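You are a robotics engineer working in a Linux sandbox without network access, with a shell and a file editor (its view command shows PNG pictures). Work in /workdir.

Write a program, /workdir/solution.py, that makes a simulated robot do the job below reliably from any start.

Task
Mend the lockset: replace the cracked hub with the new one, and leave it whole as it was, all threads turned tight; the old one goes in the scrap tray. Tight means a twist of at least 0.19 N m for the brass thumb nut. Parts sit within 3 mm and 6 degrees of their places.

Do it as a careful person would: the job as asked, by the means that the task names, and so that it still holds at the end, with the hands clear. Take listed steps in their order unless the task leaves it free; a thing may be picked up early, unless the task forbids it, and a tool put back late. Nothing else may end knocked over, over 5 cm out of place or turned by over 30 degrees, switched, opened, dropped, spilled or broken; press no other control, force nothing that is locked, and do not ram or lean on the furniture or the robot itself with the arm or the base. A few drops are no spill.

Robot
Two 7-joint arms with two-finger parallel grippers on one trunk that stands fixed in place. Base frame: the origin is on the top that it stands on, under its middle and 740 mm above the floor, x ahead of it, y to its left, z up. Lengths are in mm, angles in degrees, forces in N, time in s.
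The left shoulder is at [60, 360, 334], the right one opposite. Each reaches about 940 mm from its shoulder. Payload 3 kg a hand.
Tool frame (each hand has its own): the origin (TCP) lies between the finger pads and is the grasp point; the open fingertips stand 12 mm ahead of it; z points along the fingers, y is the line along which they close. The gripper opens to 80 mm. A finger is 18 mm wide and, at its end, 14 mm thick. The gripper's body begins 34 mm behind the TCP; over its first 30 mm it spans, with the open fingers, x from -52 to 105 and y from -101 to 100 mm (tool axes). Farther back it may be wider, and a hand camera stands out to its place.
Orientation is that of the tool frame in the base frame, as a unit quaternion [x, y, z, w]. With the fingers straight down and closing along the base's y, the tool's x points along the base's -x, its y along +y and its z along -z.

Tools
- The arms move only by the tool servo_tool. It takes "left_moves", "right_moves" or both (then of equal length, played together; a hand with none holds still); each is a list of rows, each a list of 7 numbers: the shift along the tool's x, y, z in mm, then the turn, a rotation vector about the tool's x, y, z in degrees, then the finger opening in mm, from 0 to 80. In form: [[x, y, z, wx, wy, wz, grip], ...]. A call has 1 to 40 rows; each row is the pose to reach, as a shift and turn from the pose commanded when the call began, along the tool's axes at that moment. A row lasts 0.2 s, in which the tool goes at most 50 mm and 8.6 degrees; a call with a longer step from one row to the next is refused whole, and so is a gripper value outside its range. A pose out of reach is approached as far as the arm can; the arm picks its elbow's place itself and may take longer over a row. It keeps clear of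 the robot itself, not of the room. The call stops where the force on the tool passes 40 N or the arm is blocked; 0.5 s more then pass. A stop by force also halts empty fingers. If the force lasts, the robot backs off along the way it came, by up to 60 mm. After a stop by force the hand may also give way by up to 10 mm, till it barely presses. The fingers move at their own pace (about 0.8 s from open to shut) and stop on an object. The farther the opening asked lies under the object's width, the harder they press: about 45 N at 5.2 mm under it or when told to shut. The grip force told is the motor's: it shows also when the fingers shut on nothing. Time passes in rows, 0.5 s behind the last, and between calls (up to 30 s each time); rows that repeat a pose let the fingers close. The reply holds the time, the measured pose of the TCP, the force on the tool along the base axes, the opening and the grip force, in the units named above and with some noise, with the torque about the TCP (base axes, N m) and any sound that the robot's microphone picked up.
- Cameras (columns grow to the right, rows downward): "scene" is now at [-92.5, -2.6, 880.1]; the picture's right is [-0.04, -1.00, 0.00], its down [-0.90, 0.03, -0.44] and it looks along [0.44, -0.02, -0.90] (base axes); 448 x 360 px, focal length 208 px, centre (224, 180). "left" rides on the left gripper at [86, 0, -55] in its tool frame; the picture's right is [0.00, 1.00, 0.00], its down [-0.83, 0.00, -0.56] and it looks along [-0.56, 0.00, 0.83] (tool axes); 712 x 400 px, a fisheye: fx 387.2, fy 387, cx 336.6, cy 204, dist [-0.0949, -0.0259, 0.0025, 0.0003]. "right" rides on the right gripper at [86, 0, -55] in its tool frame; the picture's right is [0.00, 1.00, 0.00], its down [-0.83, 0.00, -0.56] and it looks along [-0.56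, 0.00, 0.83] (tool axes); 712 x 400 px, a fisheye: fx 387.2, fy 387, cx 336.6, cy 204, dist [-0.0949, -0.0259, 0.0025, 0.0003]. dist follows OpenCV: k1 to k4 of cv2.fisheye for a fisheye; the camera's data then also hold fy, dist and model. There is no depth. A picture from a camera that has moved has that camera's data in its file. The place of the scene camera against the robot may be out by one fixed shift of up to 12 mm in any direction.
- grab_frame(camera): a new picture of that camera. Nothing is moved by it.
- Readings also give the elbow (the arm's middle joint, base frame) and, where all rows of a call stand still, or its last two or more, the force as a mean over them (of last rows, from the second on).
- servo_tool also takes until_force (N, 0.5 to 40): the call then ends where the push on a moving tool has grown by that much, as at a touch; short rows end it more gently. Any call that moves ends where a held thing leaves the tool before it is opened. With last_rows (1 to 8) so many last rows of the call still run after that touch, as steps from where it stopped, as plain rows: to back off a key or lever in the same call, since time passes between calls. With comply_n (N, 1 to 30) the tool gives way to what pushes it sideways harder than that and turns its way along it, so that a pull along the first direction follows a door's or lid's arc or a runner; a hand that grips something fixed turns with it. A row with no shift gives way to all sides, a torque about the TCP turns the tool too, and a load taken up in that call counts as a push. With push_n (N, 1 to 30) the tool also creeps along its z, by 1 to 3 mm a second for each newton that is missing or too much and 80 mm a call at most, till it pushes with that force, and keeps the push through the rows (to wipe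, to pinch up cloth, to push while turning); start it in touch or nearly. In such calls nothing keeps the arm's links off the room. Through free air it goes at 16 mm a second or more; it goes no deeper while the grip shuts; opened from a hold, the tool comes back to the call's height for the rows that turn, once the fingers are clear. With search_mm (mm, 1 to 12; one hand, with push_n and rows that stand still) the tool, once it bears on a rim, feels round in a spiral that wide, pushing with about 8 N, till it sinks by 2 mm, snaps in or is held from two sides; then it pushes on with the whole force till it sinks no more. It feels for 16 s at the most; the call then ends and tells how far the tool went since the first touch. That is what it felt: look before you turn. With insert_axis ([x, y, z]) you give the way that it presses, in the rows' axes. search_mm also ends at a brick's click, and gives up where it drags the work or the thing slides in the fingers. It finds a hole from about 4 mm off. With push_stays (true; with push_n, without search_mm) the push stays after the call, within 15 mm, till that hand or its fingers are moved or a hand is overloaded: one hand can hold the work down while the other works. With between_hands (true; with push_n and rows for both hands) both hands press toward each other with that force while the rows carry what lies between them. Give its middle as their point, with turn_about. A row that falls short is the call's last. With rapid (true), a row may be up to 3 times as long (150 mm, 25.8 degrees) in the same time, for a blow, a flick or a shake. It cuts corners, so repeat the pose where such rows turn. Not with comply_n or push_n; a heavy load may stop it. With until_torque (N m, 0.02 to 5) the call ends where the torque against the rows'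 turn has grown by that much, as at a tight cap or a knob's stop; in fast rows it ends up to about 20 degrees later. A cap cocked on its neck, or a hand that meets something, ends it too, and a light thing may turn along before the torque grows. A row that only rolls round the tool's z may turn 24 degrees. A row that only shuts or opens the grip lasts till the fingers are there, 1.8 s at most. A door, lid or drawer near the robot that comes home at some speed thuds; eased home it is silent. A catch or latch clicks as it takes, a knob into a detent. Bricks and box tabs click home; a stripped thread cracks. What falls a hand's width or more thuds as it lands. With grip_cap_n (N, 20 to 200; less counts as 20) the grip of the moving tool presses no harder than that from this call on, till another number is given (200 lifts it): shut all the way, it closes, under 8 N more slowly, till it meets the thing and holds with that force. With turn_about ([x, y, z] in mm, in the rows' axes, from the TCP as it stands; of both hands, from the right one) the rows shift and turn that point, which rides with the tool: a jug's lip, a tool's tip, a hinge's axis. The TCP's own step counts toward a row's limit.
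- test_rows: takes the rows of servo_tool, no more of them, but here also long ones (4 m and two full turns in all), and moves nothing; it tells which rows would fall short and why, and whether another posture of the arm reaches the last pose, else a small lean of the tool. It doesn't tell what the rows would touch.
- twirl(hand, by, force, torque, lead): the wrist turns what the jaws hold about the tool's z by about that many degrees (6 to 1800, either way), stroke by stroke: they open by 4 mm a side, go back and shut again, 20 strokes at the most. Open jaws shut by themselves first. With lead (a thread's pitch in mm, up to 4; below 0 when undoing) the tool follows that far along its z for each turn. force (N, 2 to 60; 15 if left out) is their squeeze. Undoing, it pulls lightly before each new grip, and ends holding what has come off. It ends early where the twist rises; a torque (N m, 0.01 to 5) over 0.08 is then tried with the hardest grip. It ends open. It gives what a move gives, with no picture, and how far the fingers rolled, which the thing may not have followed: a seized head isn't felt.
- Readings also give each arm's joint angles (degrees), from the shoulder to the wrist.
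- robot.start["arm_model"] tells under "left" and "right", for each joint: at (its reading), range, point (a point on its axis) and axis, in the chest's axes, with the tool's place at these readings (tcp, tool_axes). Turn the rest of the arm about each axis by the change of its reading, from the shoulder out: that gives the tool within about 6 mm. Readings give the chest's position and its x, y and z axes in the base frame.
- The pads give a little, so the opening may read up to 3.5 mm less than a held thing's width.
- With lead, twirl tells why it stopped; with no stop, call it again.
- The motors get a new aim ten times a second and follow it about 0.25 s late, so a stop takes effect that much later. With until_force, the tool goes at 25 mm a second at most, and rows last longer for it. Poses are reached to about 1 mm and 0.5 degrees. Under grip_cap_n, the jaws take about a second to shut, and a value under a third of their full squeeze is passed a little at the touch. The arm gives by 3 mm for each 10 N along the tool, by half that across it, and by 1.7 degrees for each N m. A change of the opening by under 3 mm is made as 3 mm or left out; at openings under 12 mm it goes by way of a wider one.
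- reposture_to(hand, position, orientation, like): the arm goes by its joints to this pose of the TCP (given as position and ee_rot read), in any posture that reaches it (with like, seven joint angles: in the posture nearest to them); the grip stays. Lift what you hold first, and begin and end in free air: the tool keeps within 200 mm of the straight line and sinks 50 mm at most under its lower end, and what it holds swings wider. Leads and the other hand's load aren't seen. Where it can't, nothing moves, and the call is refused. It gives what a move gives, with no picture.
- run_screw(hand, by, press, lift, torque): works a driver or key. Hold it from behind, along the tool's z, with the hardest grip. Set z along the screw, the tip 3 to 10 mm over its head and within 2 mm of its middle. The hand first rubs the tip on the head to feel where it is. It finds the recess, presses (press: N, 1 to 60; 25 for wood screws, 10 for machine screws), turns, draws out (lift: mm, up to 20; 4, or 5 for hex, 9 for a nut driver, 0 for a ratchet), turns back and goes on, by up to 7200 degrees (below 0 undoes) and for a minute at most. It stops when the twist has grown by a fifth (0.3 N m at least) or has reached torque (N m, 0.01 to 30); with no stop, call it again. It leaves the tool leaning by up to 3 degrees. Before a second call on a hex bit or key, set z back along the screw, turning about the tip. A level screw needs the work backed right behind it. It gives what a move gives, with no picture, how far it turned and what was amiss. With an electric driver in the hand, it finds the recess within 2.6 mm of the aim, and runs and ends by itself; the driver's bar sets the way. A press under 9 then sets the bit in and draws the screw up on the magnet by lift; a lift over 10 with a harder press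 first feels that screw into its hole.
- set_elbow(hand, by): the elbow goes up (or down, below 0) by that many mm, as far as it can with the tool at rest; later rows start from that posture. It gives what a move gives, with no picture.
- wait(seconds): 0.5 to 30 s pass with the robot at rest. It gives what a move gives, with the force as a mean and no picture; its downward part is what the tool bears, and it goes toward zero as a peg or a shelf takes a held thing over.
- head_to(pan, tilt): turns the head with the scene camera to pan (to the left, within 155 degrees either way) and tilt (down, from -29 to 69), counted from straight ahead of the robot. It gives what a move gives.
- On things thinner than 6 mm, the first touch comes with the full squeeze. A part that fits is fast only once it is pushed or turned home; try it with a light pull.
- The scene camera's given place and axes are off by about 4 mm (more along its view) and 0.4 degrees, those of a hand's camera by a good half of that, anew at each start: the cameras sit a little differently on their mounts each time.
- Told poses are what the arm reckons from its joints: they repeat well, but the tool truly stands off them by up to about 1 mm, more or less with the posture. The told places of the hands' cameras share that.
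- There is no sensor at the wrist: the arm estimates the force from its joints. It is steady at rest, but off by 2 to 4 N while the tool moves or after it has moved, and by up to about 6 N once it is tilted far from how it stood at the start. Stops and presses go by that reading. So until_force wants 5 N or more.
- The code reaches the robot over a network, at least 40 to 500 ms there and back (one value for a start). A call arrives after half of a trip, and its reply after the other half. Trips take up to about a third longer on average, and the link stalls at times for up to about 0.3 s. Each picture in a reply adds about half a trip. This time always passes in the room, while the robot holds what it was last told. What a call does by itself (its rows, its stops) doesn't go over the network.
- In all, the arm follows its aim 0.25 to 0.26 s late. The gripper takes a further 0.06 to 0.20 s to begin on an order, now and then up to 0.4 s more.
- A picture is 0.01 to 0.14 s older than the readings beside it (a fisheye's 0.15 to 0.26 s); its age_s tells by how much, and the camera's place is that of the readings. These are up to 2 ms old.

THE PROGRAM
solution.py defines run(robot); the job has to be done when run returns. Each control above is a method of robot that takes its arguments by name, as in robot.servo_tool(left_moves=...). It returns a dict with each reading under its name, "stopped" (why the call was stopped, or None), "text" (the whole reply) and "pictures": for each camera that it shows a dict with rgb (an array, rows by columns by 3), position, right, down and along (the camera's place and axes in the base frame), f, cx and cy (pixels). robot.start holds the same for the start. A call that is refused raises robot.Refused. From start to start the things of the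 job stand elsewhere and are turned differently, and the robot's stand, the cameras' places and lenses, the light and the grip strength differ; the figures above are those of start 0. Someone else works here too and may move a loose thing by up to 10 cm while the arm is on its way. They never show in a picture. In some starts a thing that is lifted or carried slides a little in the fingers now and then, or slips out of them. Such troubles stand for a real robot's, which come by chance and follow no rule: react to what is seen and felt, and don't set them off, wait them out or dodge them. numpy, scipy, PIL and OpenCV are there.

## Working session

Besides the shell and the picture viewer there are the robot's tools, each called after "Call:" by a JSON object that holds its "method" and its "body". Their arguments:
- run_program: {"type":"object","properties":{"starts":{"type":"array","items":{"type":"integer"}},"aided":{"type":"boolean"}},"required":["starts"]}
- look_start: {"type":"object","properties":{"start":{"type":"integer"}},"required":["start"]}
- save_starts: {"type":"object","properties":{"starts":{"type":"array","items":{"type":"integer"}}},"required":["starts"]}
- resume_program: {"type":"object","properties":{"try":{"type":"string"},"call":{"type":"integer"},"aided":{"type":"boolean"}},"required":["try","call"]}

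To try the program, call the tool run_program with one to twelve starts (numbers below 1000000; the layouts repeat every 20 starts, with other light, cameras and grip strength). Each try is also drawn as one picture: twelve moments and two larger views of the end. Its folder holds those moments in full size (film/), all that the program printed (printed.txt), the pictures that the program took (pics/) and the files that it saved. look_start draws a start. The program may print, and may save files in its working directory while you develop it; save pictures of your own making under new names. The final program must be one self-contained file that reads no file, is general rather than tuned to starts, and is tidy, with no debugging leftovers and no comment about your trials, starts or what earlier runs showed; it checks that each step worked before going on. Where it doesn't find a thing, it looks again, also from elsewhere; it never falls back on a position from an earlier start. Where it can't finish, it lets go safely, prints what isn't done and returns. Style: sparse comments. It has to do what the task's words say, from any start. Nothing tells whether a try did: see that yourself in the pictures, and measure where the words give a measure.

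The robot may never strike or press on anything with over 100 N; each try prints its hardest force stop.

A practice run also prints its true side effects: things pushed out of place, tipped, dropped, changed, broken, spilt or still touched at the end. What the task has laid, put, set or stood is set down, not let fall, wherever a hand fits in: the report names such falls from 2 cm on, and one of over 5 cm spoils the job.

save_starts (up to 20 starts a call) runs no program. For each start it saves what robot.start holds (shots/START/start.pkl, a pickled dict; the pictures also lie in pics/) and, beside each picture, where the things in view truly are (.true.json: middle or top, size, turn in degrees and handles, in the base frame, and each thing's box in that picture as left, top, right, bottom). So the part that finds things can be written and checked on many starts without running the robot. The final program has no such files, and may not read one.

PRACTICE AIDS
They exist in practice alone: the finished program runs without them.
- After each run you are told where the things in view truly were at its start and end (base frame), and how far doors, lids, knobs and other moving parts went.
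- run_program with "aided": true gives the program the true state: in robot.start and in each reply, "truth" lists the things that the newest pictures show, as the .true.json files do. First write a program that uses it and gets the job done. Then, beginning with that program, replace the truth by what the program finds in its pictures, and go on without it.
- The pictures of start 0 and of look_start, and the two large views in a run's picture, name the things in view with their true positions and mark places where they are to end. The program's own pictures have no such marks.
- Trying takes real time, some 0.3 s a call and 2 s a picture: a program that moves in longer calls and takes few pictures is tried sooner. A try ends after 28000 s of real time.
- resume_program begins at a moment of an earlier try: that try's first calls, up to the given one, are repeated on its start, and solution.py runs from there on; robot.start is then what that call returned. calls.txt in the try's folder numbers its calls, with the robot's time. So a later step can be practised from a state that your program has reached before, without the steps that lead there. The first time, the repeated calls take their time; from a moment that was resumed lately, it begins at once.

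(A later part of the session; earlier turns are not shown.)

```bash
cd /workdir/src; cat a_vision.py b_parts.py
```

```text
"""Mend a rim lock: strip it, scrap the cracked hub, fit the new one and build the lock up again."""
from functools import partial
from itertools import product

import cv2
import numpy as np
from scipy.optimize import least_squares
from scipy.spatial import ConvexHull
from scipy.spatial.transform import Rotation


class Failed(Exception):
    pass


class Lost(Failed):
    pass


# A pose is x, y, z, the yaw, and the lean about x and y (mm, degrees).

def pose(x=0.0, y=0.0, z=0.0, yaw=0.0):
    return np.array([x, y, z, yaw, 0.0, 0.0])


def wrap(angle, period=360.0):
    return (angle + period / 2) % period - period / 2


def spin(x, y, z):
    return cv2.Rodrigues(np.radians([x, y, z]))[0]


def axes_of(p):
    return spin(p[4], p[5], 0.0) @ spin(0.0, 0.0, p[3])


def pose_of(point, axes):
    up = axes[:, 2]
    sine = np.hypot(up[0], up[1]) + 1e-12
    lean = np.array([-up[1], up[0]]) / sine * np.degrees(np.arctan2(sine, up[2]))
    flat = spin(*lean, 0.0).T @ axes
    return np.r_[point, np.degrees(np.arctan2(flat[1, 0], flat[0, 0])), lean]


def compose(a, b):
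    return pose_of(a[:3] + axes_of(a) @ b[:3], axes_of(a) @ axes_of(b))


def inverse(p):
    return pose_of(-axes_of(p).T @ p[:3], axes_of(p).T)


def upright(p, z=None):
    return pose(p[0], p[1], p[2] if z is None else z, p[3])


def leaning(angle):
    return np.array([0, 0, 0, 0, 0, angle], float)


def tilt(p):
    return np.hypot(p[4], p[5])


def carried(points, p):
    return points @ axes_of(p).T + p[:3]


def apart(a, b):
    return np.hypot(a[0] - b[0], a[1] - b[1])


# An outline is rows of point, anticlockwise tangent and polarity (1 lighter inside, -1 darker, 0 either).

def placed(shape, p):
    axes = axes_of(p)
    return np.c_[shape[:, :3] @ axes.T + p[:3], shape[:, 3:6] @ axes.T, shape[:, 6]]


def seen_from(outline, p, eye):
    return placed(outline((eye - p[:3]) @ axes_of(p)), p)


def line(a, b, n, sign=0):
    a, b = np.array(a, float), np.array(b, float)
    t = (np.arange(n)[:, None] + 1) / (n + 1)
    return np.c_[a + t * (b - a), np.tile((b - a) / np.linalg.norm(b - a), (n, 1)), np.full(n, sign)]


def path(corners, z, n, sign=0):
    return np.vstack([line((*a, z), (*b, z), n, sign) for a, b in zip(corners, corners[1:])])


def arc(x, y, z, r, n, sign=0, middle=0.0, half=180.0):
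    a = np.radians(middle + half * ((2 * np.arange(n) + 1) / n - 1))
    return np.c_[x + r * np.cos(a), y + r * np.sin(a), np.full(n, z), -np.sin(a), np.cos(a), np.zeros(n), np.full(n, sign)]


def bearing(x, y, eye):
    return np.degrees(np.arctan2(eye[1] - y, eye[0] - x))


def flanks(x, y, r, z0, z1, eye, n):
    a = np.radians(bearing(x, y, eye))
    b = np.arccos(min(r / apart((x, y), eye), 1.0))
    left, right = [(x + r * np.cos(t), y + r * np.sin(t)) for t in (a + b, a - b)]
    return np.vstack([line((*left, z0), (*left, z1), n), line((*right, z1), (*right, z0), n)])


def slab(x, y, z0, z1, eye, n, sign=0):
    """Silhouette of a box with half sides x and y: the lower edge of the sides in view, else the upper."""
    corners = [(-x, -y), (x, -y), (x, y), (-x, y), (-x, -y)]
    facing = [eye[1] < -y, eye[0] > x, eye[1] > y, eye[0] < -x]
    return np.vstack([path(corners[k:k + 2], z0 if facing[k] else z1, n, sign) for k in range(4)])


def contour(x, y, profile, eye, n, sign=0, middle=0.0, half=180.0):
    """Silhouette of a convex turned body given as (radius, z) pairs; angles count from its far side."""
    r, z = np.array(profile, float).T
    eye = eye - [x, y, 0]
    sight = np.array([0, 0, z.mean()]) - eye
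    distance = np.linalg.norm(sight)
    sight /= distance
    side = np.cross([0, 0, 1], sight)
    side /= np.linalg.norm(side)
    a = np.radians(middle + half * ((2 * np.arange(n) + 1) / n - 1))[:, None]
    normal = np.cos(a) * np.cross(sight, side) + np.sin(a) * side
    for _ in range(4):
        flat = np.hypot(normal[:, 0], normal[:, 1])[:, None]
        k = np.argmax(flat * r + normal[:, 2:] * z, axis=1)
        points = np.c_[normal[:, :2] / flat * r[k, None], z[k]]
        normal = normal - sight * (normal * (points - eye)).sum(1)[:, None] / distance
    tangent = np.cross(normal, points - eye)
    return np.c_[points + [x, y, 0], tangent / np.linalg.norm(tangent, axis=1, keepdims=True), np.full(n, sign)]


def turned(profile):
    return np.vstack([arc(0, 0, z, r, 24)[:, :3] for r, z in profile])


def block(xs, ys, zs):
    return np.array([(x, y, z) for x in xs for y in ys for z in zs], float)


def walls(x, y, thick, top):
    return [body for s in (1, -1) for body in (block((s * x, s * (x - thick)), (-y, y), (0, top)),
                                               block((-x, x), (s * y, s * (y - thick)), (0, top)))]


class Solid:
    """Something made of convex bodies, each given by its corners."""

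    def __init__(self, *bodies):
        self.bodies, self.points = bodies, np.vstack(bodies)
        self.hulls = [ConvexHull(body) for body in bodies]
        self.middle = (self.points.min(0) + self.points.max(0)) / 2
        self.cloud = np.vstack([body + (body.mean(0) - body) * [k / 6, k / 6, 0] for body in bodies for k in range(6)])

    def outline(self, eye):
        """The silhouette and the sharp edges in view from any side."""
        edges = []
        for hull in self.hulls:
            normals, beside = hull.equations[:, :3], hull.neighbors
            front = hull.equations @ np.r_[eye, 1] > 0
            sharp = ((normals[:, None] * normals[beside]).sum(2) < 0.6) & (beside > np.arange(len(beside))[:, None])
            for face, k in np.argwhere(front[:, None] & (~front[beside] | sharp)):
                a, b = hull.points[np.delete(hull.simplices[face], k)]
                edges.append(line(a, b, int(np.linalg.norm(b - a) / 2.5) + 1))
        shape = np.vstack(edges)
        return shape[~self.hides(shape[:, :3], eye, 0.1)]

    def hides(self, points, eye, margin):
        hidden = np.zeros(len(points), bool)
        for hull in self.hulls:
            outside = points @ hull.equations[:, :3].T + hull.equations[:, 3] + margin
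            rate = (eye - points) @ hull.equations[:, :3].T + 1e-9
            crossing = -outside / rate
            hidden |= np.where(rate < 0, crossing, 0).max(1) <= np.where(rate > 0, crossing, 1).min(1)
        return hidden


class View:
    """A picture with its camera; the mount corrects the camera's told pose (mm, degrees, its own axes)."""

    def __init__(self, picture, mount=np.zeros(6)):
        self.picture = picture
        self.image = cv2.GaussianBlur(np.asarray(picture['rgb'], np.float32), (0, 0), 0.6)
        self.remount(mount)

    def remount(self, mount):
        told = np.array([self.picture[k] for k in ('right', 'down', 'along')], float)
        self.eye = np.array(self.picture['position'], float) + mount[:3] @ told
        self.axes = spin(*mount[3:]) @ told

    def seen_in(self, frame):
        self.eye, self.axes = carried(self.eye, inverse(frame)), self.axes @ axes_of(frame)
        return self

    def pixels(self, points):
        c, q = self.picture, (points - self.eye) @ self.axes.T
        if 'dist' in c:
            r = np.hypot(q[..., 0], q[..., 1]) + 1e-9
            t = np.minimum(np.arctan2(r, q[..., 2]), 1.3)
            scale = t * np.polyval([*c['dist'][::-1], 1.0], t * t) / r
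        else:
            scale = 1 / np.maximum(q[..., 2], 1.0)
        return q[..., :2] * scale[..., None] * [c['f'], c.get('fy', c['f'])] + [c['cx'], c['cy']]

    def sees(self, uv):
        c, (h, w) = self.picture, self.image.shape[:2]
        inside = (uv[..., 0] > 3) & (uv[..., 0] < w - 4) & (uv[..., 1] > 3) & (uv[..., 1] < h - 4)
        if 'dist' in c:
            inside &= np.hypot(uv[..., 0] - c['cx'], uv[..., 1] - c['cy']) < 0.84 * c['f']
        return inside

    def colours(self, uv):
        uv = uv.astype(np.float32)
        return cv2.remap(self.image, uv[..., 0], uv[..., 1], cv2.INTER_LINEAR, borderMode=cv2.BORDER_REPLICATE)

    def plan(self, centre, z, half, cell):
        """The picture laid on the level z, in cells along x and y round the centre, and where it is in view."""
        steps = np.arange(-half, half + 1) * cell
        x, y = np.meshgrid(centre[0] + steps, centre[1] + steps, indexing='ij')
        uv = self.pixels(np.stack([x, y, np.full_like(x, z)], -1))
        return self.colours(uv), self.sees(uv)

    def edges(self, shape, reach):
        """The nearest strong edge across each outline point: its pixel, normal and strength."""
        uv = self.pixels(shape[:, :3])
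        along = self.pixels(shape[:, :3] + 0.3 * shape[:, 3:6]) - uv
        along /= np.linalg.norm(along, axis=1, keepdims=True) + 1e-9
        normal = along[:, ::-1] * [-1, 1]
        steps = np.arange(-reach - 1.5, reach + 1.6, 0.5)
        across = uv[:, None] + steps[:, None] * normal[:, None]
        profile = sum(self.colours(across + k * along[:, None]) for k in (-1, 0, 1)) / 3
        change = (profile[:, 2:] - profile[:, :-2]) / np.sqrt(profile.mean(2)[:, 1:-1, None] + 25) * 10
        strength = np.linalg.norm(change, axis=2) / np.sqrt(3)
        strength *= np.where(shape[:, 6:7] * change.sum(2) > 0, 0.1, 1.0)
        inner = strength[:, 1:-1]
        peak = (inner >= strength[:, :-2]) & (inner >= strength[:, 2:])
        best = np.argmax(peak * np.sqrt(inner) * np.exp(-0.5 * (steps[2:-2] / reach) ** 2), axis=1)
        rows = np.arange(len(uv))
        a, b, c = (strength[rows, best + k] for k in range(3))
        offset = steps[best + 2] + 0.5 * np.clip((a - c) / (2 * (a - 2 * b + c) - 1e-9), -1, 1)
        return uv + offset[:, None] * normal, normal, b * peak[rows, best] * self.sees(uv)


NEAR, FAR = (6, 4, 3, 2, 2), (10, 7, 4, 3, 2)


def solve(views, model, start, slack, reaches=NEAR):
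    """Fit model(parameters, view) to the edges; slack is how far each parameter is trusted (0: fixed).
    Returns the parameters and the share of the outline that lies on an edge, all directions counting alike."""
    start, slack = np.array(start, float), np.array(slack, float)
    free, x = np.flatnonzero(slack), start.copy()
    prior = 1 / slack[free] ** 2
    for reach in reaches:
        found = [view.edges(model(x, view), reach) for view in views]
        weight = np.concatenate([np.clip((strength - 1.5) / 6, 0, 1) for _, _, strength in found])

        def misfit(p):
            return np.concatenate([((view.pixels(model(p, view)[:, :3]) - uv) * normal).sum(1)
                                   for view, (uv, normal, _) in zip(views, found)])

        error = misfit(x)
        slope = np.stack([(misfit(x + 0.01 * np.eye(len(x))[k]) - error) / 0.01 for k in free], 1)
        step = np.zeros(len(free))
        for spread in reach * np.array([1, 0.6, 0.4, 0.3, 0.3]):
            w = weight / (1 + ((error + slope @ step) / spread) ** 2) ** 2
            step = -np.linalg.solve(slope.T @ (slope * w[:, None]) + np.diag(prior),
                                    slope.T @ (w * error) + prior * (x - start)[free])
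        x[free] += step
    seen = np.concatenate([view.sees(uv) for view, (uv, _, _) in zip(views, found)])
    normals = np.vstack([normal for _, normal, _ in found])
    hit = (np.abs(misfit(x)) < 1.0) & (weight > 0.2)
    expected = (normals.T * np.where(seen, 1.0, 0.3)) @ normals + 1e-6 * np.eye(2)
    return x, np.trace(np.linalg.solve(expected, normals[hit].T @ normals[hit])) / 2


def refine(views, outline, start, slack, reaches=NEAR):
    shapes = {view: outline((view.eye - start[:3]) @ axes_of(start)) for view in views}
    return solve(views, lambda p, view: placed(shapes[view], p), start, slack, reaches)


def edge_field(view, centre, z, half, cell):
    image, seen = view.plan(centre, z, half, cell)
    image = 20 * np.sqrt(cv2.GaussianBlur(image, (0, 0), 0.6) + 25)
    image += 1.5 * (image - image.mean(2, keepdims=True))
    gx, gy = (cv2.Sobel(image, cv2.CV_32F, *order) / 8 for order in ((0, 1), (1, 0)))
    xx, yy, xy = (gx * gx).mean(2), (gy * gy).mean(2), (gx * gy).mean(2)
    power = xx + yy + 16
    field = [(xx - yy) / power, 2 * xy / power, gx.mean(2) / np.sqrt(power), gy.mean(2) / np.sqrt(power)]
    return np.array([cv2.GaussianBlur(f * seen, (0, 0), 0.8) for f in field], np.float32)


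def candidates(view, outline, guess, span, turns, cell, count):
    """The poses within span of the guess at which the outline best matches the picture's edges."""
    n = int(span / cell)
    half = n + int((np.hypot(*seen_from(outline, guess, view.eye)[:, :2].T - guess[:2, None]).max() + 10) / cell)
    fields, scores = {}, np.zeros((len(turns), 2 * n + 1, 2 * n + 1), np.float32)
    for score, turn in zip(scores, turns):
        shape = seen_from(outline, guess + pose(yaw=turn), view.eye)[::2]
        level = 6.0 * np.round(shape[:, 2] / 6)
        a, b = ((view.eye + (p - view.eye) * ((level - view.eye[2]) / (p[:, 2] - view.eye[2]))[:, None])[:, :2]
                for p in (shape[:, :3], shape[:, :3] + 0.3 * shape[:, 3:6]))
        normals = ((b - a) / (np.linalg.norm(b - a, axis=1, keepdims=True) + 1e-9))[:, ::-1] * [1, -1]
        cells = np.clip(np.round((a - guess[:2]) / cell).astype(int) + half - n, 0, 2 * (half - n))
        for z, (i, j), (nx, ny), sign in zip(level, cells, normals.tolist(), shape[:, 6].tolist()):
            if z not in fields:
                fields[z] = edge_field(view, guess, z, half, cell)
            f = fields[z][:, i:i + 2 * n + 1, j:j + 2 * n + 1]
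            score += -sign * nx * f[2] - sign * ny * f[3] if sign else (nx * nx - ny * ny) * f[0] + 2 * nx * ny * f[1]
        score /= len(shape)
    best = scores.max(0)
    peaks = np.argwhere(best >= cv2.dilate(best, np.ones((5, 5))))
    peaks = sorted(peaks, key=lambda p: -best[p[0], p[1]])[:count]
    return [guess + pose((i - n) * cell, (j - n) * cell, 0, turns[scores[:, i, j].argmax()]) for i, j in peaks]


def matches(view, outline, guess, span, turns=(0,), slack=(3, 3, 0, 0, 0, 0)):
    """Fitted poses near the guess with their shares, the best first."""
    size = np.ptp(seen_from(outline, guess, view.eye)[:, :2], axis=0).max()
    cell, count = (np.clip(size / 25, 1.2, 2), 8) if span > 20 else (1.0, 2)
    fits = [refine([view], outline, p, slack) for p in candidates(view, outline, guess, span, turns, cell, count)]
    return sorted(fits, key=lambda fit: -fit[1])


# The parts, each in its own frame with z = 0 at its foot; the lock's frame has z = 0 on the table.

BOARD_TOP = 12.0
PITCH, THREAD = 0.8, 5.0
STUDS = (36.0, -61.0), (-36.0, 61.0)
PIVOT = -19.5, 15.5
SPINDLE = 0.0, -32.0
KNOB_HEAD = (12, 53.5), (25, 59.1), (26.8, 61.4), (26.8, 72), (25, 75.3), (11.9, 81.1)

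KNOB = Solid(turned(KNOB_HEAD), turned([(9.2, 39), (9.2, 53.5)]), turned([(13.3, 32), (13.3, 35.5), (9.2, 39)]),
             block((-4, 4), (-4, 4), (0, 32)))
ROSE = Solid(turned([(23, 0), (23, 9.6), (12, 12.9)]))
NUT = Solid(turned([(12.1, 4), (12.1, 14)]), turned([(7.5, 0), (7.5, 4)]))
COVER = Solid(block((-50, 50), (-75, 75), (0, 3)), block((-16, 16), (8, 26), (3, 17.5)))
LEVER = Solid(block((-6.7, 6.7), (-58, -6), (0.5, 12)), turned([(7, 0), (7, 12.5)]))
STAND = Solid(turned([(23.8, 0), (23.8, 36)]))
TRAY = Solid(block((-55, 55), (-45, 45), (-4, 0)), *walls(55, 45, 6, 18))
CASE = Solid(block((-170, 170), (-400, 400), (0, BOARD_TOP)), block((-50, 50), (-75, 75), (0, 16)), *walls(50, 75, 3, 40),
             block((-65, -50), (-40, 40), (0, 20)), block((50, 65), (-40, 40), (0, 20)),
             block((-30, 30), (-90, -75), (0, 20)), block((-40, 42), (55, 92), (0, 36)),
             *(turned([(5, 0), (3, 55)]) + [x, y, 0] for x, y in STUDS))
HUB = Solid(turned([(9.4, 0), (9.4, 38)]), block((-24, 24), (-4.5, 4.5), (3, 9.3)))


def knob_outline(eye):
    return contour(0, 0, KNOB_HEAD, eye, 70, 1)


def held_knob_outline(eye):
    sides = [line((x, y, a), (x, y, b), 16) for x, y, a, b in ((-4, 4, 18, 0), (-4, -4, 0, 18))]
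    return np.vstack([contour(0, 0, KNOB_HEAD, eye, 24, 1, 180, 65), arc(0, 0, 32, 13.4, 20, 0, 180, 70),
                      *sides, path([(-4, 4), (-4, -4)], 0, 12)])


def stand_outline(eye):
    return np.vstack([arc(0, 0, 36, 23.8, 60), arc(0, 0, 36, 9.4, 24), flanks(0, 0, 23.8, 2, 35, eye, 10),
                      arc(0, 0, 0, 23.8, 20, 0, bearing(0, 0, eye), 60)])


def rose_outline(eye):
    return np.vstack([arc(0, 0, 12.9, 10.5, 36), contour(0, 0, [(23, 0), (23, 9.6), (12, 12.9)], eye, 70)])


def nut_top(eye):
    return np.vstack([arc(0, 0, 14, 12.1, 48), arc(0, 0, 14, 2.7, 16, -1)])


def nut_outline(eye):
    return np.vstack([nut_top(eye), arc(0, 0, 4, 12.1, 20, 0, bearing(0, 0, eye), 70)])


def keyhole(z):
    return np.vstack([arc(7, 17, z, 4, 16, -1, 0, 140), path([(3, 18.4), (-10.9, 20.1)], z, 10, -1),
                      path([(-10.9, 20.1), (-10.9, 13.9)], z, 4, -1), path([(-10.9, 13.9), (3, 15.6)], z, 10, -1)])


def cover_outline(eye):
    holes = [arc(x, y, z, r, n, 0, bearing(x, y, eye) + side, 45) for z, side in ((3, 0), (0, 180))
             for (x, y), r, n in ((STUDS[0], 3.4, 4), (STUDS[1], 3.4, 4), (SPINDLE, 10.7, 10))]
    return np.vstack([slab(50, 75, 0, 3, eye, 26, -1), keyhole(17.5), *holes])


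def lever_outline(eye):
    return np.vstack([path([(-6.7, -7), (-6.7, -58)], 11.5, 20), path([(-6.7, -58), (6.7, -58)], 11.5, 10),
                      path([(6.7, -58), (6.7, -7)], 11.5, 20), arc(0, 0, 12.8, 7, 20, 0, 90, 115),
                      arc(0, 0, 12.8, 3.2, 16, -1)])


def hub_top(eye):
    return np.vstack([contour(0, 0, [(9.4, 28), (9.4, 37), (8.4, 38)], eye, 24, 0, 0, 85),
                      slab(4.25, 4.25, 38, 38, eye, 8, -1)])


def hub_outline(eye):
    arm = path([(11, -4.5), (24, -4.5), (24, 4.5), (11, 4.5)], 9.3, 7)
    return np.vstack([hub_top(eye), flanks(0, 0, 9.4, 14, 35, eye, 8), arm, placed(arm, pose(yaw=180))])


def stud_outline(eye):
    return np.vstack([contour(0, 0, [(2.5, 0), (2.5, 11), (1.5, 12)], eye, 12, 0, 0, 80), flanks(0, 0, 2.5, 1, 11, eye, 8)])


def covered_lock_outline(eye):
    return np.vstack([slab(50, 75, 43, 43, eye, 36), keyhole(57.5)])


def closed_lock_outline(eye):
    return np.vstack([covered_lock_outline(eye), *(seen_from(nut_top, pose(x, y, 43), eye) for x, y in STUDS)])


def whole_lock_outline(eye):
    return np.vstack([slab(50, 75, 12, 43, eye, 20, -1), closed_lock_outline(eye)[::2],
                      seen_from(knob_outline, pose(*SPINDLE, 23.5), eye)[::2]])


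def open_lock_outline(eye):
    studs = [seen_from(stud_outline, pose(x, y, 43), eye) for x, y in STUDS]
    return np.vstack([slab(50, 75, 40, 40, eye, 36), *studs])


def tray_in(view, guess, span):
    """The pose of the red tray, if all of it is in view."""
    cell = 3.0
    half = int(span / cell)
    image, seen = view.plan(guess, 28, half, cell)
    r, g, b = image.transpose(2, 0, 1) + 5
    red = cv2.morphologyEx(((r > 1.8 * g) & (g < 1.45 * b) & seen).astype(np.uint8), cv2.MORPH_CLOSE, np.ones((5, 5)))
    for blob in sorted(cv2.findContours(red, cv2.RETR_EXTERNAL, cv2.CHAIN_APPROX_NONE)[0], key=cv2.contourArea)[::-1]:
        (j, i), sides, angle = cv2.minAreaRect(blob)
        if 75 < min(sides) * cell < 120 and 95 < max(sides) * cell < 140:
            return pose(guess[0] + (i - half) * cell, guess[1] + (j - half) * cell, 16, 90 * (sides[0] > sides[1]) - angle)
    return None
```

```bash
cd /workdir/src; cat c_bench.py c_hand.py
```

```text
class Thing:
    """Something to be found. period is its outline's symmetry in degrees (0: round), over the hand's pose for a look."""

    def __init__(self, name, outline=None, period=0, over=pose(), solid=None, at=None):
        self.name, self.outline, self.period, self.over, self.solid, self.pose = name, outline, period, over, solid, at
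        self.symmetry = period or 1

    def fits(self, view, guess, span, swing):
        turns = np.arange(-swing, swing + 1, 5) if self.period else (0,)
        return matches(view, self.outline, guess, span, turns, (3, 3, 0, 3 if self.period else 0, 0, 0))


class Part(Thing):
    """A part of the lock. It has a seat into which it goes by depth, a width between the fingers and a gap for them,
    the room it needs on the board, leans at which it may come to lie, and the lean from which it still rocks upright.
    Its place is one of lock, hand, board, stand, tray and astray."""

    def __init__(self, name, outline, period, grip, solid, seat, depth, width, gap, room, leans, rocks):
        super().__init__(name, outline, period, grip, solid, seat)
        self.seat, self.depth, self.width, self.gap, self.room, self.leans = seat, depth, width, gap, room, leans
        self.grips = [(grip + pose(yaw=yaw), width, gap) for yaw in range(0, 360, 180 if period == 360 else 15)]
        self.rocks, self.landings = rocks, (*np.linspace(0, rocks, 4), 90, 98, 106)
        self.place, self.spot = 'lock', None

    def middle(self, p):
        return carried(self.solid.middle, p)

    def foot(self, p):
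        """The point under its middle at the height of its lowest point."""
        return np.r_[self.middle(p)[:2], carried(self.solid.points, p)[:, 2].min()]

    def lies(self):
        """The ways in which it may lie: its pose on its foot, its outline then, and the turns that look different."""
        for lean in ((0, 0), *self.leans):
            rest = np.r_[0, 0, 0, 0, lean]
            rest = rest - pose(*self.foot(rest))
            outline = self.outline if tilt(rest) < 25 else self.solid.outline
            alike = not self.period and not 0 < tilt(rest) < 170
            yield rest, partial(seen_from, outline, rest), np.arange(0, 1 if alike else 360, 10 if self.solid is NUT else 6)


class Relief:
    """The heights of everything round the lock, in cells of a millimetre."""

    def __init__(self, lock, things):
        self.origin = inverse(compose(lock, pose(-400, -600)))
        x, y = np.ogrid[-400:400, -600:600]
        leaflet = np.clip((x - 182) * 1.4, 0, 270) * (np.abs(y) < 270)
        self.heights = np.where(y < -440, 90, leaflet).astype(np.float32)
        for thing in things:
            for hull in thing.solid.hulls:
                self.add(hull, compose(self.origin, thing.pose))
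        self.heights = cv2.dilate(self.heights, np.ones((3, 3)))

    def cells(self, points):
        return tuple(np.clip(np.round(points[..., :2]).astype(int), 0, np.array(self.heights.shape) - 1).T)

    def add(self, hull, p):
        x, y, across, along = cv2.boundingRect(np.float32(carried(hull.points, p)[:, :2]))
        points = np.mgrid[x:x + across, y:y + along].reshape(2, -1).T
        normals = hull.equations[:, :3] @ axes_of(p).T + [0, 0, 1e-9]
        z = p[2] - (normals[:, :2] @ (points - p[:2]).T + hull.equations[:, 3:]) / normals[:, 2:]
        top, bottom = z[normals[:, 2] > 0].min(0), z[normals[:, 2] < 0].max(0)
        cells = self.cells(points)
        self.heights[cells] = np.maximum(self.heights[cells], np.where(top >= bottom, top, 0))

    def clearance(self, points):
        return np.min(points[..., 2] - self.heights[self.cells(carried(points, self.origin))])


class Bench:
    """What is on the work board, and where it was last seen."""

    def __init__(self):
        anyhow = [(lean, 0) for lean in (30, 60, 90, 120, 150, 179)]
        self.lock = Thing('lock', whole_lock_outline, 360, pose(0, -15, 125, 90), CASE, pose())
        self.stand = Thing('stand', stand_outline, solid=STAND)
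        self.tray = Thing('tray', solid=TRAY)
        self.knob = Part('knob', knob_outline, 0, pose(z=68.5), KNOB, seat=pose(*SPINDLE, 23.5), depth=30.5,
                         width=53, gap=76, room=(60, 60), leans=[(45, 0), (67, 0), (90, 0), (179, 0)], rocks=0)
        self.knob.symmetry, self.knob.landings = 90, (0, 67, 80, 95, 105)
        self.knob.grips += [(pose(z=40, yaw=yaw), 26.3, 42) for yaw in range(0, 360, 15)]
        self.rose = Part('rose', rose_outline, 0, pose(z=14, yaw=90), ROSE, seat=pose(*SPINDLE, 43), depth=11,
                         width=45.2, gap=58, room=(48, 30), leans=anyhow, rocks=66)
        self.nuts = [Part('nut', nut_outline, 0, pose(z=14.5, yaw=90), NUT, seat=pose(*stud, 43), depth=7,
                          width=23.9, gap=33, room=(36, 24), leans=anyhow, rocks=33) for stud in STUDS]
        self.cover = Part('cover', cover_outline, 360, pose(0, 17, 17, 180), COVER, seat=pose(z=40), depth=15,
                          width=17.8, gap=32, room=(58, 83), leans=[(0, 16), (0, -16), (12, 0), (-12, 0)], rocks=21)
        self.lever = Part('lever', lever_outline, 360, pose(0, -13, 15, 90), LEVER, seat=pose(*PIVOT, 26), depth=12.5,
                          width=13.3, gap=22, room=(30, 44), leans=[(0, 90), (22, 0), (-22, 0)], rocks=33)
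        self.lever.grips += [(pose(0, -25.5, 12, yaw), 65, 78) for yaw in (0, 180)]
        self.old_hub, self.new_hub = (Part(name, hub_outline, 180, pose(z=36, yaw=90), HUB, seat=pose(*SPINDLE, 16), depth=9,
                                           width=18.5, gap=32, room=(45, 45), leans=anyhow, rocks=21)
                                      for name in ('cracked hub', 'new hub'))
        self.new_hub.pose, self.new_hub.place = None, 'board'
        self.parts = [self.cover, self.lever, self.rose, *self.nuts, self.old_hub, self.new_hub, self.knob]

    def seat(self, part):
        return compose(self.lock.pose, part.seat)

    def beside_lock(self, x, y):
        return compose(self.lock.pose, pose(x, y, BOARD_TOP))

    def known(self, without=None):
        things = [self.lock, self.stand, self.tray] + [part for part in self.parts if part.place != 'hand']
        return [thing for thing in things if thing.pose is not None and thing is not without]

    def relief(self, without=None):
        return Relief(self.lock.pose, self.known(without))

    def shown(self, part, p, eye):
        """How much of a part at p would be in view, and not in or behind something else."""
        others, middle = self.known(part), part.middle(p)
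        if any(other.solid is part.solid and np.linalg.norm(other.middle(other.pose) - middle) < 12 for other in others):
            return 0
        points = np.vstack([eye, middle + 0.75 * (carried(part.solid.cloud[::5], p) - middle)])
        local = [carried(points, inverse(other.pose)) for other in others]
        return 1 - np.any([other.solid.hides(q[1:], q[0], 1.5) for other, q in zip(others, local)], 0).mean()

    def shift(self, lock):
        """Take a new pose of the lock, and with it of everything else on the board."""
        change = compose(lock, inverse(self.lock.pose))
        for thing in self.known():
            thing.pose = compose(change, thing.pose)

    def in_tray(self, part):
        x, y, z = carried(part.middle(part.pose), inverse(self.tray.pose))
        return abs(x) < 46 and abs(y) < 36 and z < 23

    def free_spots(self, part, hands, blocked=()):
        """Places on the board that the hands reach, with room for the part and the fingers; the nearest first."""
        taken = [(thing.pose[:3], room) for thing, room in ((self.lock, (66, 92)), (self.tray, (72, 72)), (self.stand, (60, 60)))
                 if thing.pose is not None]
        for other in self.parts:
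            if other is not part and other.place in ('board', 'astray') and other.pose is not None:
                taken.append((other.middle(other.pose), other.room))
            elif other is not part and other.spot is not None:
                taken.append((other.spot, other.room))
        taken += [(point, part.room) for point in blocked]
        taken = [(carried(point, inverse(self.lock.pose)), np.add(room, part.room)) for point, room in taken]
        spots = []
        for x, y in sorted(((x, y) for x in range(-136, 121, 4) for y in range(-320, 321, 8)), key=lambda p: np.hypot(*p)):
            if all(abs(x - p[0]) >= room[0] or abs(y - p[1]) >= room[1] for p, room in taken):
                spot = self.beside_lock(x, y)[:3]
                if all(hand.reaches(spot, 25) for hand in hands) and all(apart(spot, other) > 70 for other in spots):
                    spots.append(spot)
        return spots[:6]


FLIP = np.array([-1.0, 1.0, -1.0])  # between the tool's axes and a pose's, whose z points up


def patch(xs, ys, z, step=6):
    return block(*(np.linspace(a, b, int((b - a) / step) + 2) for a, b in (xs, ys)), (z,))


# What faces the work: of a finger, and of the gripper's body, the two boxes on it, and the wrist.
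FINGER = np.vstack([patch((-9, 9), (0, 14), -12, 4), patch((-9, 9), (14, 20), 7), patch((-9, 9), (20, 28), 17),
                    block((-9, 9), (0, 7, 14), (-6, 0, 8, 16, 24))])
PALM = np.vstack([*(patch((-x, x), (-102, 102), z) for x, z in ((19, 33), (32, 60))),
                  patch((26, 54), (-20, 20), 37), patch((-106, -78), (-17, 17), 47), patch((-117, 55), (-18, 18), 65),
                  *(turned([(r, z)]) for r, z in ((50, 95), (65, 120), (90, 150), (120, 170), (145, 205)))])


class Hand:
    def __init__(self, robot, bench, side, home, height):
        model = robot.start['arm_model'][side]
        self.robot, self.bench, self.side, self.home, self.height = robot, bench, side, home, height
        self.shoulder, self.limits = model['point'][0][:2], model['range'][6]
        self.rest = pose(self.shoulder[0] + 420, self.shoulder[1] * 1.4, 335, home / 3)
        self.sense = -np.sign(np.dot(model['axis'][6], model['tool_axes'][2]))
        self.mount, self.calibrated, self.twisted, self.opening = np.zeros(6), False, False, 80.0
        self.load = self.hold = self.span = None
        self.read(robot.start)

    def read(self, reply):
        axes = Rotation.from_quat(reply[self.side + '_ee_rot']).as_matrix() * FLIP
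        self.pose = pose_of(reply[self.side + '_position'], axes)
        self.wrist = reply[self.side + '_joint angles'][6]
        self.width = reply[self.side + '_gripper_width']
        if self.load and self.width < self.span - 4:
            part, self.load = self.load, None
            part.pose, part.place = compose(self.pose, self.hold), 'astray'
            raise Failed(f'the {part.name} slipped out of the fingers')
        return reply['stopped']

    def moves(self, rows):
        return {self.side + '_moves': [[float(v) for v in (*row, self.opening)] for row in rows]}

    def play(self, rows, **options):
        return self.read(self.robot.servo_tool(**self.moves(rows), **options))

    def look(self):
        return View(self.robot.grab_frame(camera=self.side)['pictures'][self.side], self.mount)

    def grip(self, opening):
        self.opening = opening
        self.play([np.zeros(6)])

    def take(self, part, hold):
        self.load, self.hold, self.span, part.place = part, hold, self.width, 'hand'

    def release(self, place):
        part, self.load = self.load, None
        part.pose, part.place = compose(self.pose, self.hold), place
        self.let_go(part.gap)

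    def let_go(self, gap=0):
        self.grip(min(max(gap, self.width + 9), 80))
        self.rise(self.floor([self.pose]))

    def reaches(self, point, margin=0):
        return 290 + margin < apart(point, self.shoulder) < 745 - margin

    def within_reach(self, p):
        distance = apart(p, self.shoulder)
        return p + pose(*(p[:2] - self.shoulder) * (np.clip(distance, 300, 740) / distance - 1))

    def shape(self, opening):
        """Points on the hand's underside, in its own frame."""
        finger = FINGER + [0, opening / 2, 0]
        return np.vstack([finger, finger * [1, -1, 1], PALM])

    def can_lean(self, p):
        wrist = carried(np.array([0, 0, 220]), p)
        return tilt(p) < 58 and self.reaches(wrist, -0.6 * tilt(p)) and wrist[0] > 170

    def floor(self, poses):
        """The least height at which the hand and its load pass over the work at these poses."""
        points, relief = self.shape(self.width), self.bench.relief()
        points = np.vstack([points, carried(self.load.solid.cloud, self.hold) if self.load else self.shape(self.opening)])
        return max(self.height, *(p[2] - relief.clearance(carried(points, p)) + 11 for p in poses))

    def step_to(self, goal):
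        """The way to a pose, by the turn that the wrist has room for."""
        step = goal - self.pose
        swing = wrap(bearing(*self.shoulder, goal) - bearing(*self.shoulder, self.pose))
        turns = wrap(step[3]) + np.array([0, -360, 360])
        step[3] = turns[np.argmin(np.abs(self.wrist + self.sense * (turns - swing) - np.mean(self.limits)))]
        return step

    def row(self, p):
        way = compose(inverse(self.pose), p)
        return np.r_[way[:3] * FLIP, Rotation.from_matrix(axes_of(way)).as_rotvec(degrees=True) * FLIP]

    def can_go(self, goal):
        step = self.step_to(np.r_[goal[:2], self.floor([goal]), goal[3:]])
        rows = [self.row(self.pose + step * k / 8) for k in range(1, 9)] + [self.row(goal)]
        return 'every row is in reach' in self.robot.test_rows(**self.moves(rows))['text']

    def move(self, goal, rest=0):
        """Go straight to a pose. Rows count from the measured pose, so a repeat corrects what is left."""
        step = self.step_to(goal)
        self.twisted |= tilt(goal) > 12
        turn = np.linalg.norm(step[3:]) + 0.4 * tilt(step)
        if turn + tilt(step) > 170:
            self.move(self.pose + step / 2)
            return self.move(goal, rest)
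        n = int(max(np.linalg.norm(step[:3]) / (25 if self.load else 45), turn / 8)) + 1
        stopped = self.play([self.row(self.pose + step * min(k / n, 1)) for k in range(1, n + rest + 1)])
        miss = self.row(goal)
        if stopped or np.linalg.norm(miss[:3]) > 6 or np.linalg.norm(miss[3:]) > 3:
            raise Failed(f'the {self.side} hand fell short of its goal')

    def down(self):
        return -axes_of(self.pose)[2] * FLIP

    def glide(self, z, force, creep=0):
        """Go slowly up or down to a height, slower still over the last mm, and tell whether a touch ended it."""
        way = self.pose[2] - z
        creep = np.clip(creep, 0, max(way, 0))
        n = min(int(abs(way - creep) / 5) + 1, 30)
        depths = np.r_[np.linspace(0, way - creep, n + 1)[1:], np.linspace(way - creep, way, int(creep / 1.7) + 1)[1:]]
        return bool(self.play([np.r_[self.down() * depth, 0, 0, 0] for depth in depths], until_force=force))

    def rise(self, z):
        if self.pose[2] < z - 3:
            n = int((z - self.pose[2]) / 25) + 1
            if self.play([self.row(self.pose + pose(z=(z - self.pose[2]) * k / n)) for k in range(1, n + 1)]):
                raise Failed(f'the {self.side} hand is caught')

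    def travel(self, goal, rest=0):
        """Go to a pose, or as near above it as clears the work."""
        step = self.step_to(goal)
        floor = self.floor([self.pose + step * k / 24 for k in range(25)])
        end = np.r_[goal[:2], max(goal[2], self.floor([goal])), goal[3:]]
        self.rise(floor)
        if end[2] < floor - 3:
            self.move(np.r_[goal[:2], floor, goal[3:]])
        self.move(end, rest)

    def settle(self, goal):
        """Come down to just above a pose, lined up with it as closely as the arm allows."""
        if self.pose[2] > goal[2] + 12:
            self.move(goal + pose(z=7))
        for above in (5, 4, 3):
            self.move(goal + pose(z=above))
            if apart(self.pose, goal) < 0.3:
                break

    def push(self, **options):
        self.play([np.zeros(6)] * 6, push_n=12, insert_axis=self.down().tolist(), **options)

    def room(self, direction):
        """How far the hand can still turn anticlockwise (1) or clockwise (-1)."""
        return abs(self.limits[int(direction * self.sense > 0)] - self.wrist) - 14

    def roll(self, by, opening, lead=0.0, **options):
        n = int(abs(by) / 23.5) + 1
        first = int(opening == self.opening)
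        self.opening = opening
        return self.play([np.array([0, 0, -lead / 360, 0, 0, -1]) * by * k / n for k in range(first, n + 1)], **options)

    def twirl(self, **options):
        return self.read(self.robot.twirl(hand=self.side, force=30, **options)) or ''

    def unload(self):
        if self.load:
            self.glide(0, 9)
            self.release('astray')

    def park(self):
        self.travel(self.rest)

    def unwind(self):
        """Park the empty hand with the arm in its natural posture."""
        self.rise(300)
        turn = Rotation.from_matrix(axes_of(self.rest) * FLIP).as_quat()
        self.read(self.robot.reposture_to(hand=self.side, position=self.rest[:3].tolist(), orientation=turn.tolist(),
                                          like=[0, 0, 0, 110, 0, 70, -45]))
        self.twisted = False
```

```bash
cd /workdir/src; cat d_look.py
```

```text
class Lookout:
    """Finds and measures things with the hands' cameras."""

    def __init__(self, robot):
        self.robot, self.bench, self.active = robot, Bench(), None
        self.left, self.right = Hand(robot, self.bench, 'left', 0, 135), Hand(robot, self.bench, 'right', 90, 85)

    def other(self, hand):
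        return self.right if hand is self.left else self.left

    def usual(self, thing):
        return self.left if thing in (self.bench.knob, self.bench.stand) else self.right

    def use(self, hand):
        if hand is not self.active:
            self.other(hand).park()
            self.active = hand
        if not hand.calibrated:
            self.calibrate(hand)
        return hand

    def hand_at(self, point, thing, margin=0):
        hand = self.usual(thing)
        return self.use(hand if hand.reaches(point, margin) else self.other(hand))

    def facing(self, hand, thing):
        """The yaw at which a hand best works on a thing."""
        return self.bench.lock.pose[3] + (thing.over[3] or hand.home)

    def over(self, hand, thing, p):
        """The hand's pose for gripping a thing that stands at p, or for a close look at it."""
        goal, best = compose(p, thing.over), self.facing(hand, thing)
        return pose(*goal[:3], best + wrap(goal[3] - best, min(thing.symmetry, 180)))

    def look(self, hand, viewpoint):
        hand.travel(hand.within_reach(viewpoint), rest=2)
        return hand.look()

    def find_lock(self):
        self.right.park()
        hand = self.active = self.left
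        scene = View(self.robot.grab_frame(camera='scene')['pictures']['scene'])
        guesses = candidates(scene, whole_lock_outline, pose(400), 400, np.arange(0, 360, 10), 4.0, 1)
        for guess in guesses + [pose(350, y) for y in (100, 300, -100)]:
            view = self.look(hand, pose(*guess[:2], 300))
            found, share = matches(view, whole_lock_outline, guess, 130, np.arange(0, 360, 5), (5, 5, 5, 3, 0, 0))[0]
            note('lock', guess, found, share)
            if share > 0.45:
                self.bench.shift(upright(found, 0))
                return self.calibrate(hand)
        raise Failed('the lock is not to be seen')

    def calibrate(self, hand):
        """Work out how the hand's camera really sits, from several views of the closed lock."""
        lock, height = self.bench.lock.pose, max(hand.height + 15, 125)
        corners, views, marks = slab(50, 75, 43, 43, np.zeros(3), 2), [], []
        for ahead, aside, up, turn in ((0, 0, 70, 0), (0, -55, 0, 0), (0, 55, 0, 0), (-10, 0, 0, -60), (-10, 0, 0, 90)):
            view = self.look(hand, compose(pose(*lock[:2], height + up, hand.home + turn), pose(ahead, aside)))
            found, share = matches(view, closed_lock_outline, lock, 25, (-4, 0, 4), (5, 5, 5, 3, 0.5, 0.5))[0]
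            note('calib', found, share)
            if share > 0.35:
                views.append(view)
                marks.append(view.pixels(placed(corners, found)[:, :3]))
        if len(views) < 4:
            raise Failed(f'the {hand.side} camera does not show the lock clearly')

        def model(p, view):
            view.remount(p[6:])
            return seen_from(closed_lock_outline, p[:6], view.eye)

        def misfit(p):
            for view in views:
                view.remount(p[6:])
            points = placed(corners, p[:6])[:, :3]
            return np.r_[np.ravel([view.pixels(points) - uv for view, uv in zip(views, marks)]), 10 * p[[2, 4, 5]]]

        rough = least_squares(misfit, np.r_[lock, hand.mount], loss='soft_l1').x
        rough[2] = 0
        fitted, share = solve(views, model, rough, (3, 3, 0, 1, 0.1, 0.1, 3, 3, 3, 0.5, 0.5, 0.5))
        note('mount', rough, fitted, share)
        if share < 0.45:
            raise Failed(f'the views of the {hand.side} camera do not agree')
        self.bench.shift(upright(fitted))
        hand.mount, hand.calibrated = fitted[6:], True

    def measure(self, hand, thing, guess, span=12, least=0.35):
        """A thing's pose from close above it, if it stands about where it is thought to."""
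        turns = [0, 45, -45]
        for _ in range(5):
            view = self.look(hand, self.over(hand, thing, guess) + pose(yaw=turns[0]))
            found, share = thing.fits(view, guess, span, 10)[0]
            note('measure', thing.name, found, found - guess, share)
            if share > (least if apart(found, guess) < 3 else max(least, 0.5)):
                if apart(found, guess) < 5 and abs(found[3] - guess[3]) < 6:
                    return found
                guess = found
            elif turns.pop(0) < 0:
                break
        return None

    def overviews(self, thing, last):
        """Views with the points they look at: where the thing was, then all over the board from two sides."""
        board = sorted((self.bench.beside_lock(0, y) for y in (-250, 0, 250)), key=lambda p: apart(p, last))
        for point, turn in [(last, 0), (last, -70)] + [(point, turn) for turn in (0, 70) for point in board]:
            hand = self.hand_at(point, thing, -60)
            yield self.look(hand, compose(pose(*point[:2], 240, hand.home + turn), pose(-70))), point

    def find(self, hand, thing, guess):
        """The pose of something that stays upright."""
        found = self.measure(self.use(hand), thing, guess)
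        if found is not None:
            return found
        for view, point in self.overviews(thing, guess):
            found, share = thing.fits(view, pose(*point[:2], *guess[2:4]), 170, 30)[0]
            found = self.measure(self.use(hand), thing, found) if share > 0.45 else None
            if found is not None:
                return found
        raise Lost(f'the {thing.name} is not to be seen')

    def check_lock(self, hand):
        bench = self.bench
        bench.lock.outline = covered_lock_outline if bench.cover.place == 'lock' else open_lock_outline
        bench.shift(self.find(hand, bench.lock, bench.lock.pose))

    def find_tray(self):
        tray = self.bench.tray
        for view, point in self.overviews(tray, self.bench.beside_lock(0, -250) if tray.pose is None else tray.pose):
            found = tray_in(view, point, 260)
            note('tray', found)
            if found is not None:
                tray.pose = found
                return
        raise Lost('the scrap tray is not to be seen')

    def locate(self, hand, part):
        found = self.measure(hand, part, part.pose)
        if found is None:
            if part.place == 'lock':
                self.check_lock(hand)
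            part.place = 'astray'
            raise Failed(f'the {part.name} is not where it was')
        part.pose = found

    def seat_for(self, hand, part):
        """Where the part has to go, measured on what it goes onto."""
        bench = self.bench
        if part in (bench.new_hub, bench.lever, bench.cover):
            self.check_lock(hand)
            return bench.seat(part)
        seat = bench.seat(part)
        peg, z = (Thing('stud', stud_outline), 43) if part in bench.nuts else (Thing('hub', hub_top, 90), 16)
        found = self.measure(hand, peg, upright(seat, z), 6, 0.55)
        if found is None:
            self.check_lock(hand)
            raise Failed(f'the {peg.name} is not to be seen')
        return upright(found, seat[2] + (THREAD if part in bench.nuts else 0))

    def confirm(self, hand, part):
        found = self.measure(hand, part, part.pose, 5, 0.4)
        if found is None or apart(found, part.pose) > 2.2 or abs(found[3] - part.pose[3]) > 4:
            part.place = 'astray'
            raise Failed(f'the {part.name} does not sit as it should')
        part.pose = found

    def gauge(self, hand, nut):
        """Measure how high a nut stands, from two sides."""
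        views = [self.look(hand, self.over(hand, nut, nut.pose) + pose(yaw=turn)) for turn in (-50, 50)]
        starts = [upright(nut.pose, nut.seat[2] + z) for z in (0, 2, 4)]
        found, share = max((refine(views, nut.outline, p, (2, 2, 3, 0, 0, 0)) for p in starts), key=lambda fit: fit[1])
        note('gauge', found, share)
        if share < 0.4:
            nut.place = 'astray'
            raise Failed('the nut is not on its stud')
        nut.pose = found

    def check_hold(self, hand):
        """Measure how the part lies in the fingers, and tell whether it has stayed as it was gripped."""
        part, held, view = hand.load, hand.hold, hand.look().seen_in(hand.pose)
        outline = held_knob_outline if part is self.bench.knob else part.outline
        yaw = 1.5 if part.period else 0
        stayed, share = refine([view], outline, held, (1, 0.5, 0, yaw, 0, 0))
        slips = [pose(x, 0, z) + leaning(lean) for x in (-10, -5, 0, 5, 10) for z in (-6, 0) for lean in (-10, 0, 10)]
        slid, best = max((refine([view], outline, compose(slip, held), (3, 0.5, 2, yaw, 0, 3)) for slip in slips),
                         key=lambda fit: fit[1])
        note('hold', part.name, stayed - held, share, slid - held, best)
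        if best > share + 0.1 and np.linalg.norm((slid - held)[:3]) > 3:
            hand.hold = slid
            return False
        hand.hold = stayed
        return abs(stayed[0] - held[0]) < 1.8

    def seek(self, part):
        """Search for a part, however it lies."""
        guesses, best = [], (None, 0.5)
        for view, point in self.overviews(part, part.middle(part.pose)):
            for guess in self.sightings(part, view, point, guesses)[:3]:
                guesses.append(guess)
                best = max([best, *self.inspect(part, guess)], key=lambda fit: fit[1])
                if best[1] > 0.63:
                    return best[0]
        if best[0] is None:
            raise Lost(f'the {part.name} is not to be seen')
        return best[0]

    def may_lie(self, part, p, views, relief):
        floating = relief.clearance(carried(part.solid.cloud, p)) > 16
        return not floating and any(self.bench.shown(part, p, view.eye) > 0.5 for view in views)

    def sightings(self, part, view, point, wrong):
        """Where a view from afar may show the part, on the board or on the lock; the likeliest first."""
        areas = (pose(*point[:2], BOARD_TOP), 190), (upright(self.bench.lock.pose, 43), 90)
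        fits = [(compose(p, rest), share) for rest, outline, turns in part.lies() for centre, span in areas
                for p, share in matches(view, outline, centre, span, turns, (4, 4, 0, 6, 0, 0))]
        relief, guesses = self.bench.relief(part), []
        for p, share in sorted(fits, key=lambda fit: -fit[1]):
            new = all(apart(part.middle(p), part.middle(other)) > 15 for other in guesses + wrong)
            if share > 0.4 and new and self.may_lie(part, p, [view], relief):
                note('sighting', part.name, p, share)
                guesses.append(p)
        return guesses

    def inspect(self, part, guess):
        """Look closely from three sides, and return the poses in which the part may lie there, with their merits."""
        part.pose, middle = guess, part.middle(guess)
        hand = self.hand_at(middle, part)
        hand.opening = 80
        views = [self.look(hand, pose(*middle[:2], middle[2] + 60, hand.home + turn)) for turn in (0, -55, 55)]
        clearest = max(views, key=lambda view: round(self.bench.shown(part, guess, view.eye), 1))
        relief, slack, fits = self.bench.relief(part), (4, 4, 4, 6, 4, 4), []
        for rest, outline, turns in part.lies():
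            starts = [p for z in range(0, 60, 6) for p in candidates(clearest, outline, pose(*middle[:2], z), 35, turns, 1.0, 2)]
            rough = sorted((refine(views, outline, p, slack, FAR) for p in starts), key=lambda fit: -fit[1])
            for p, share in (refine(views, outline, p, slack) for p, _ in rough[:3]):
                p = compose(p, rest)
                gap = max(relief.clearance(carried(part.solid.cloud, p)), -relief.clearance(part.foot(p)), 0)
                note('  lie', p, share, gap)
                if self.may_lie(part, p, views, relief):
                    fits.append((p, share - 0.025 * min(gap, 4)))
        note('inspect', part.name, *max(fits, key=lambda fit: fit[1], default=()))
        return fits
```

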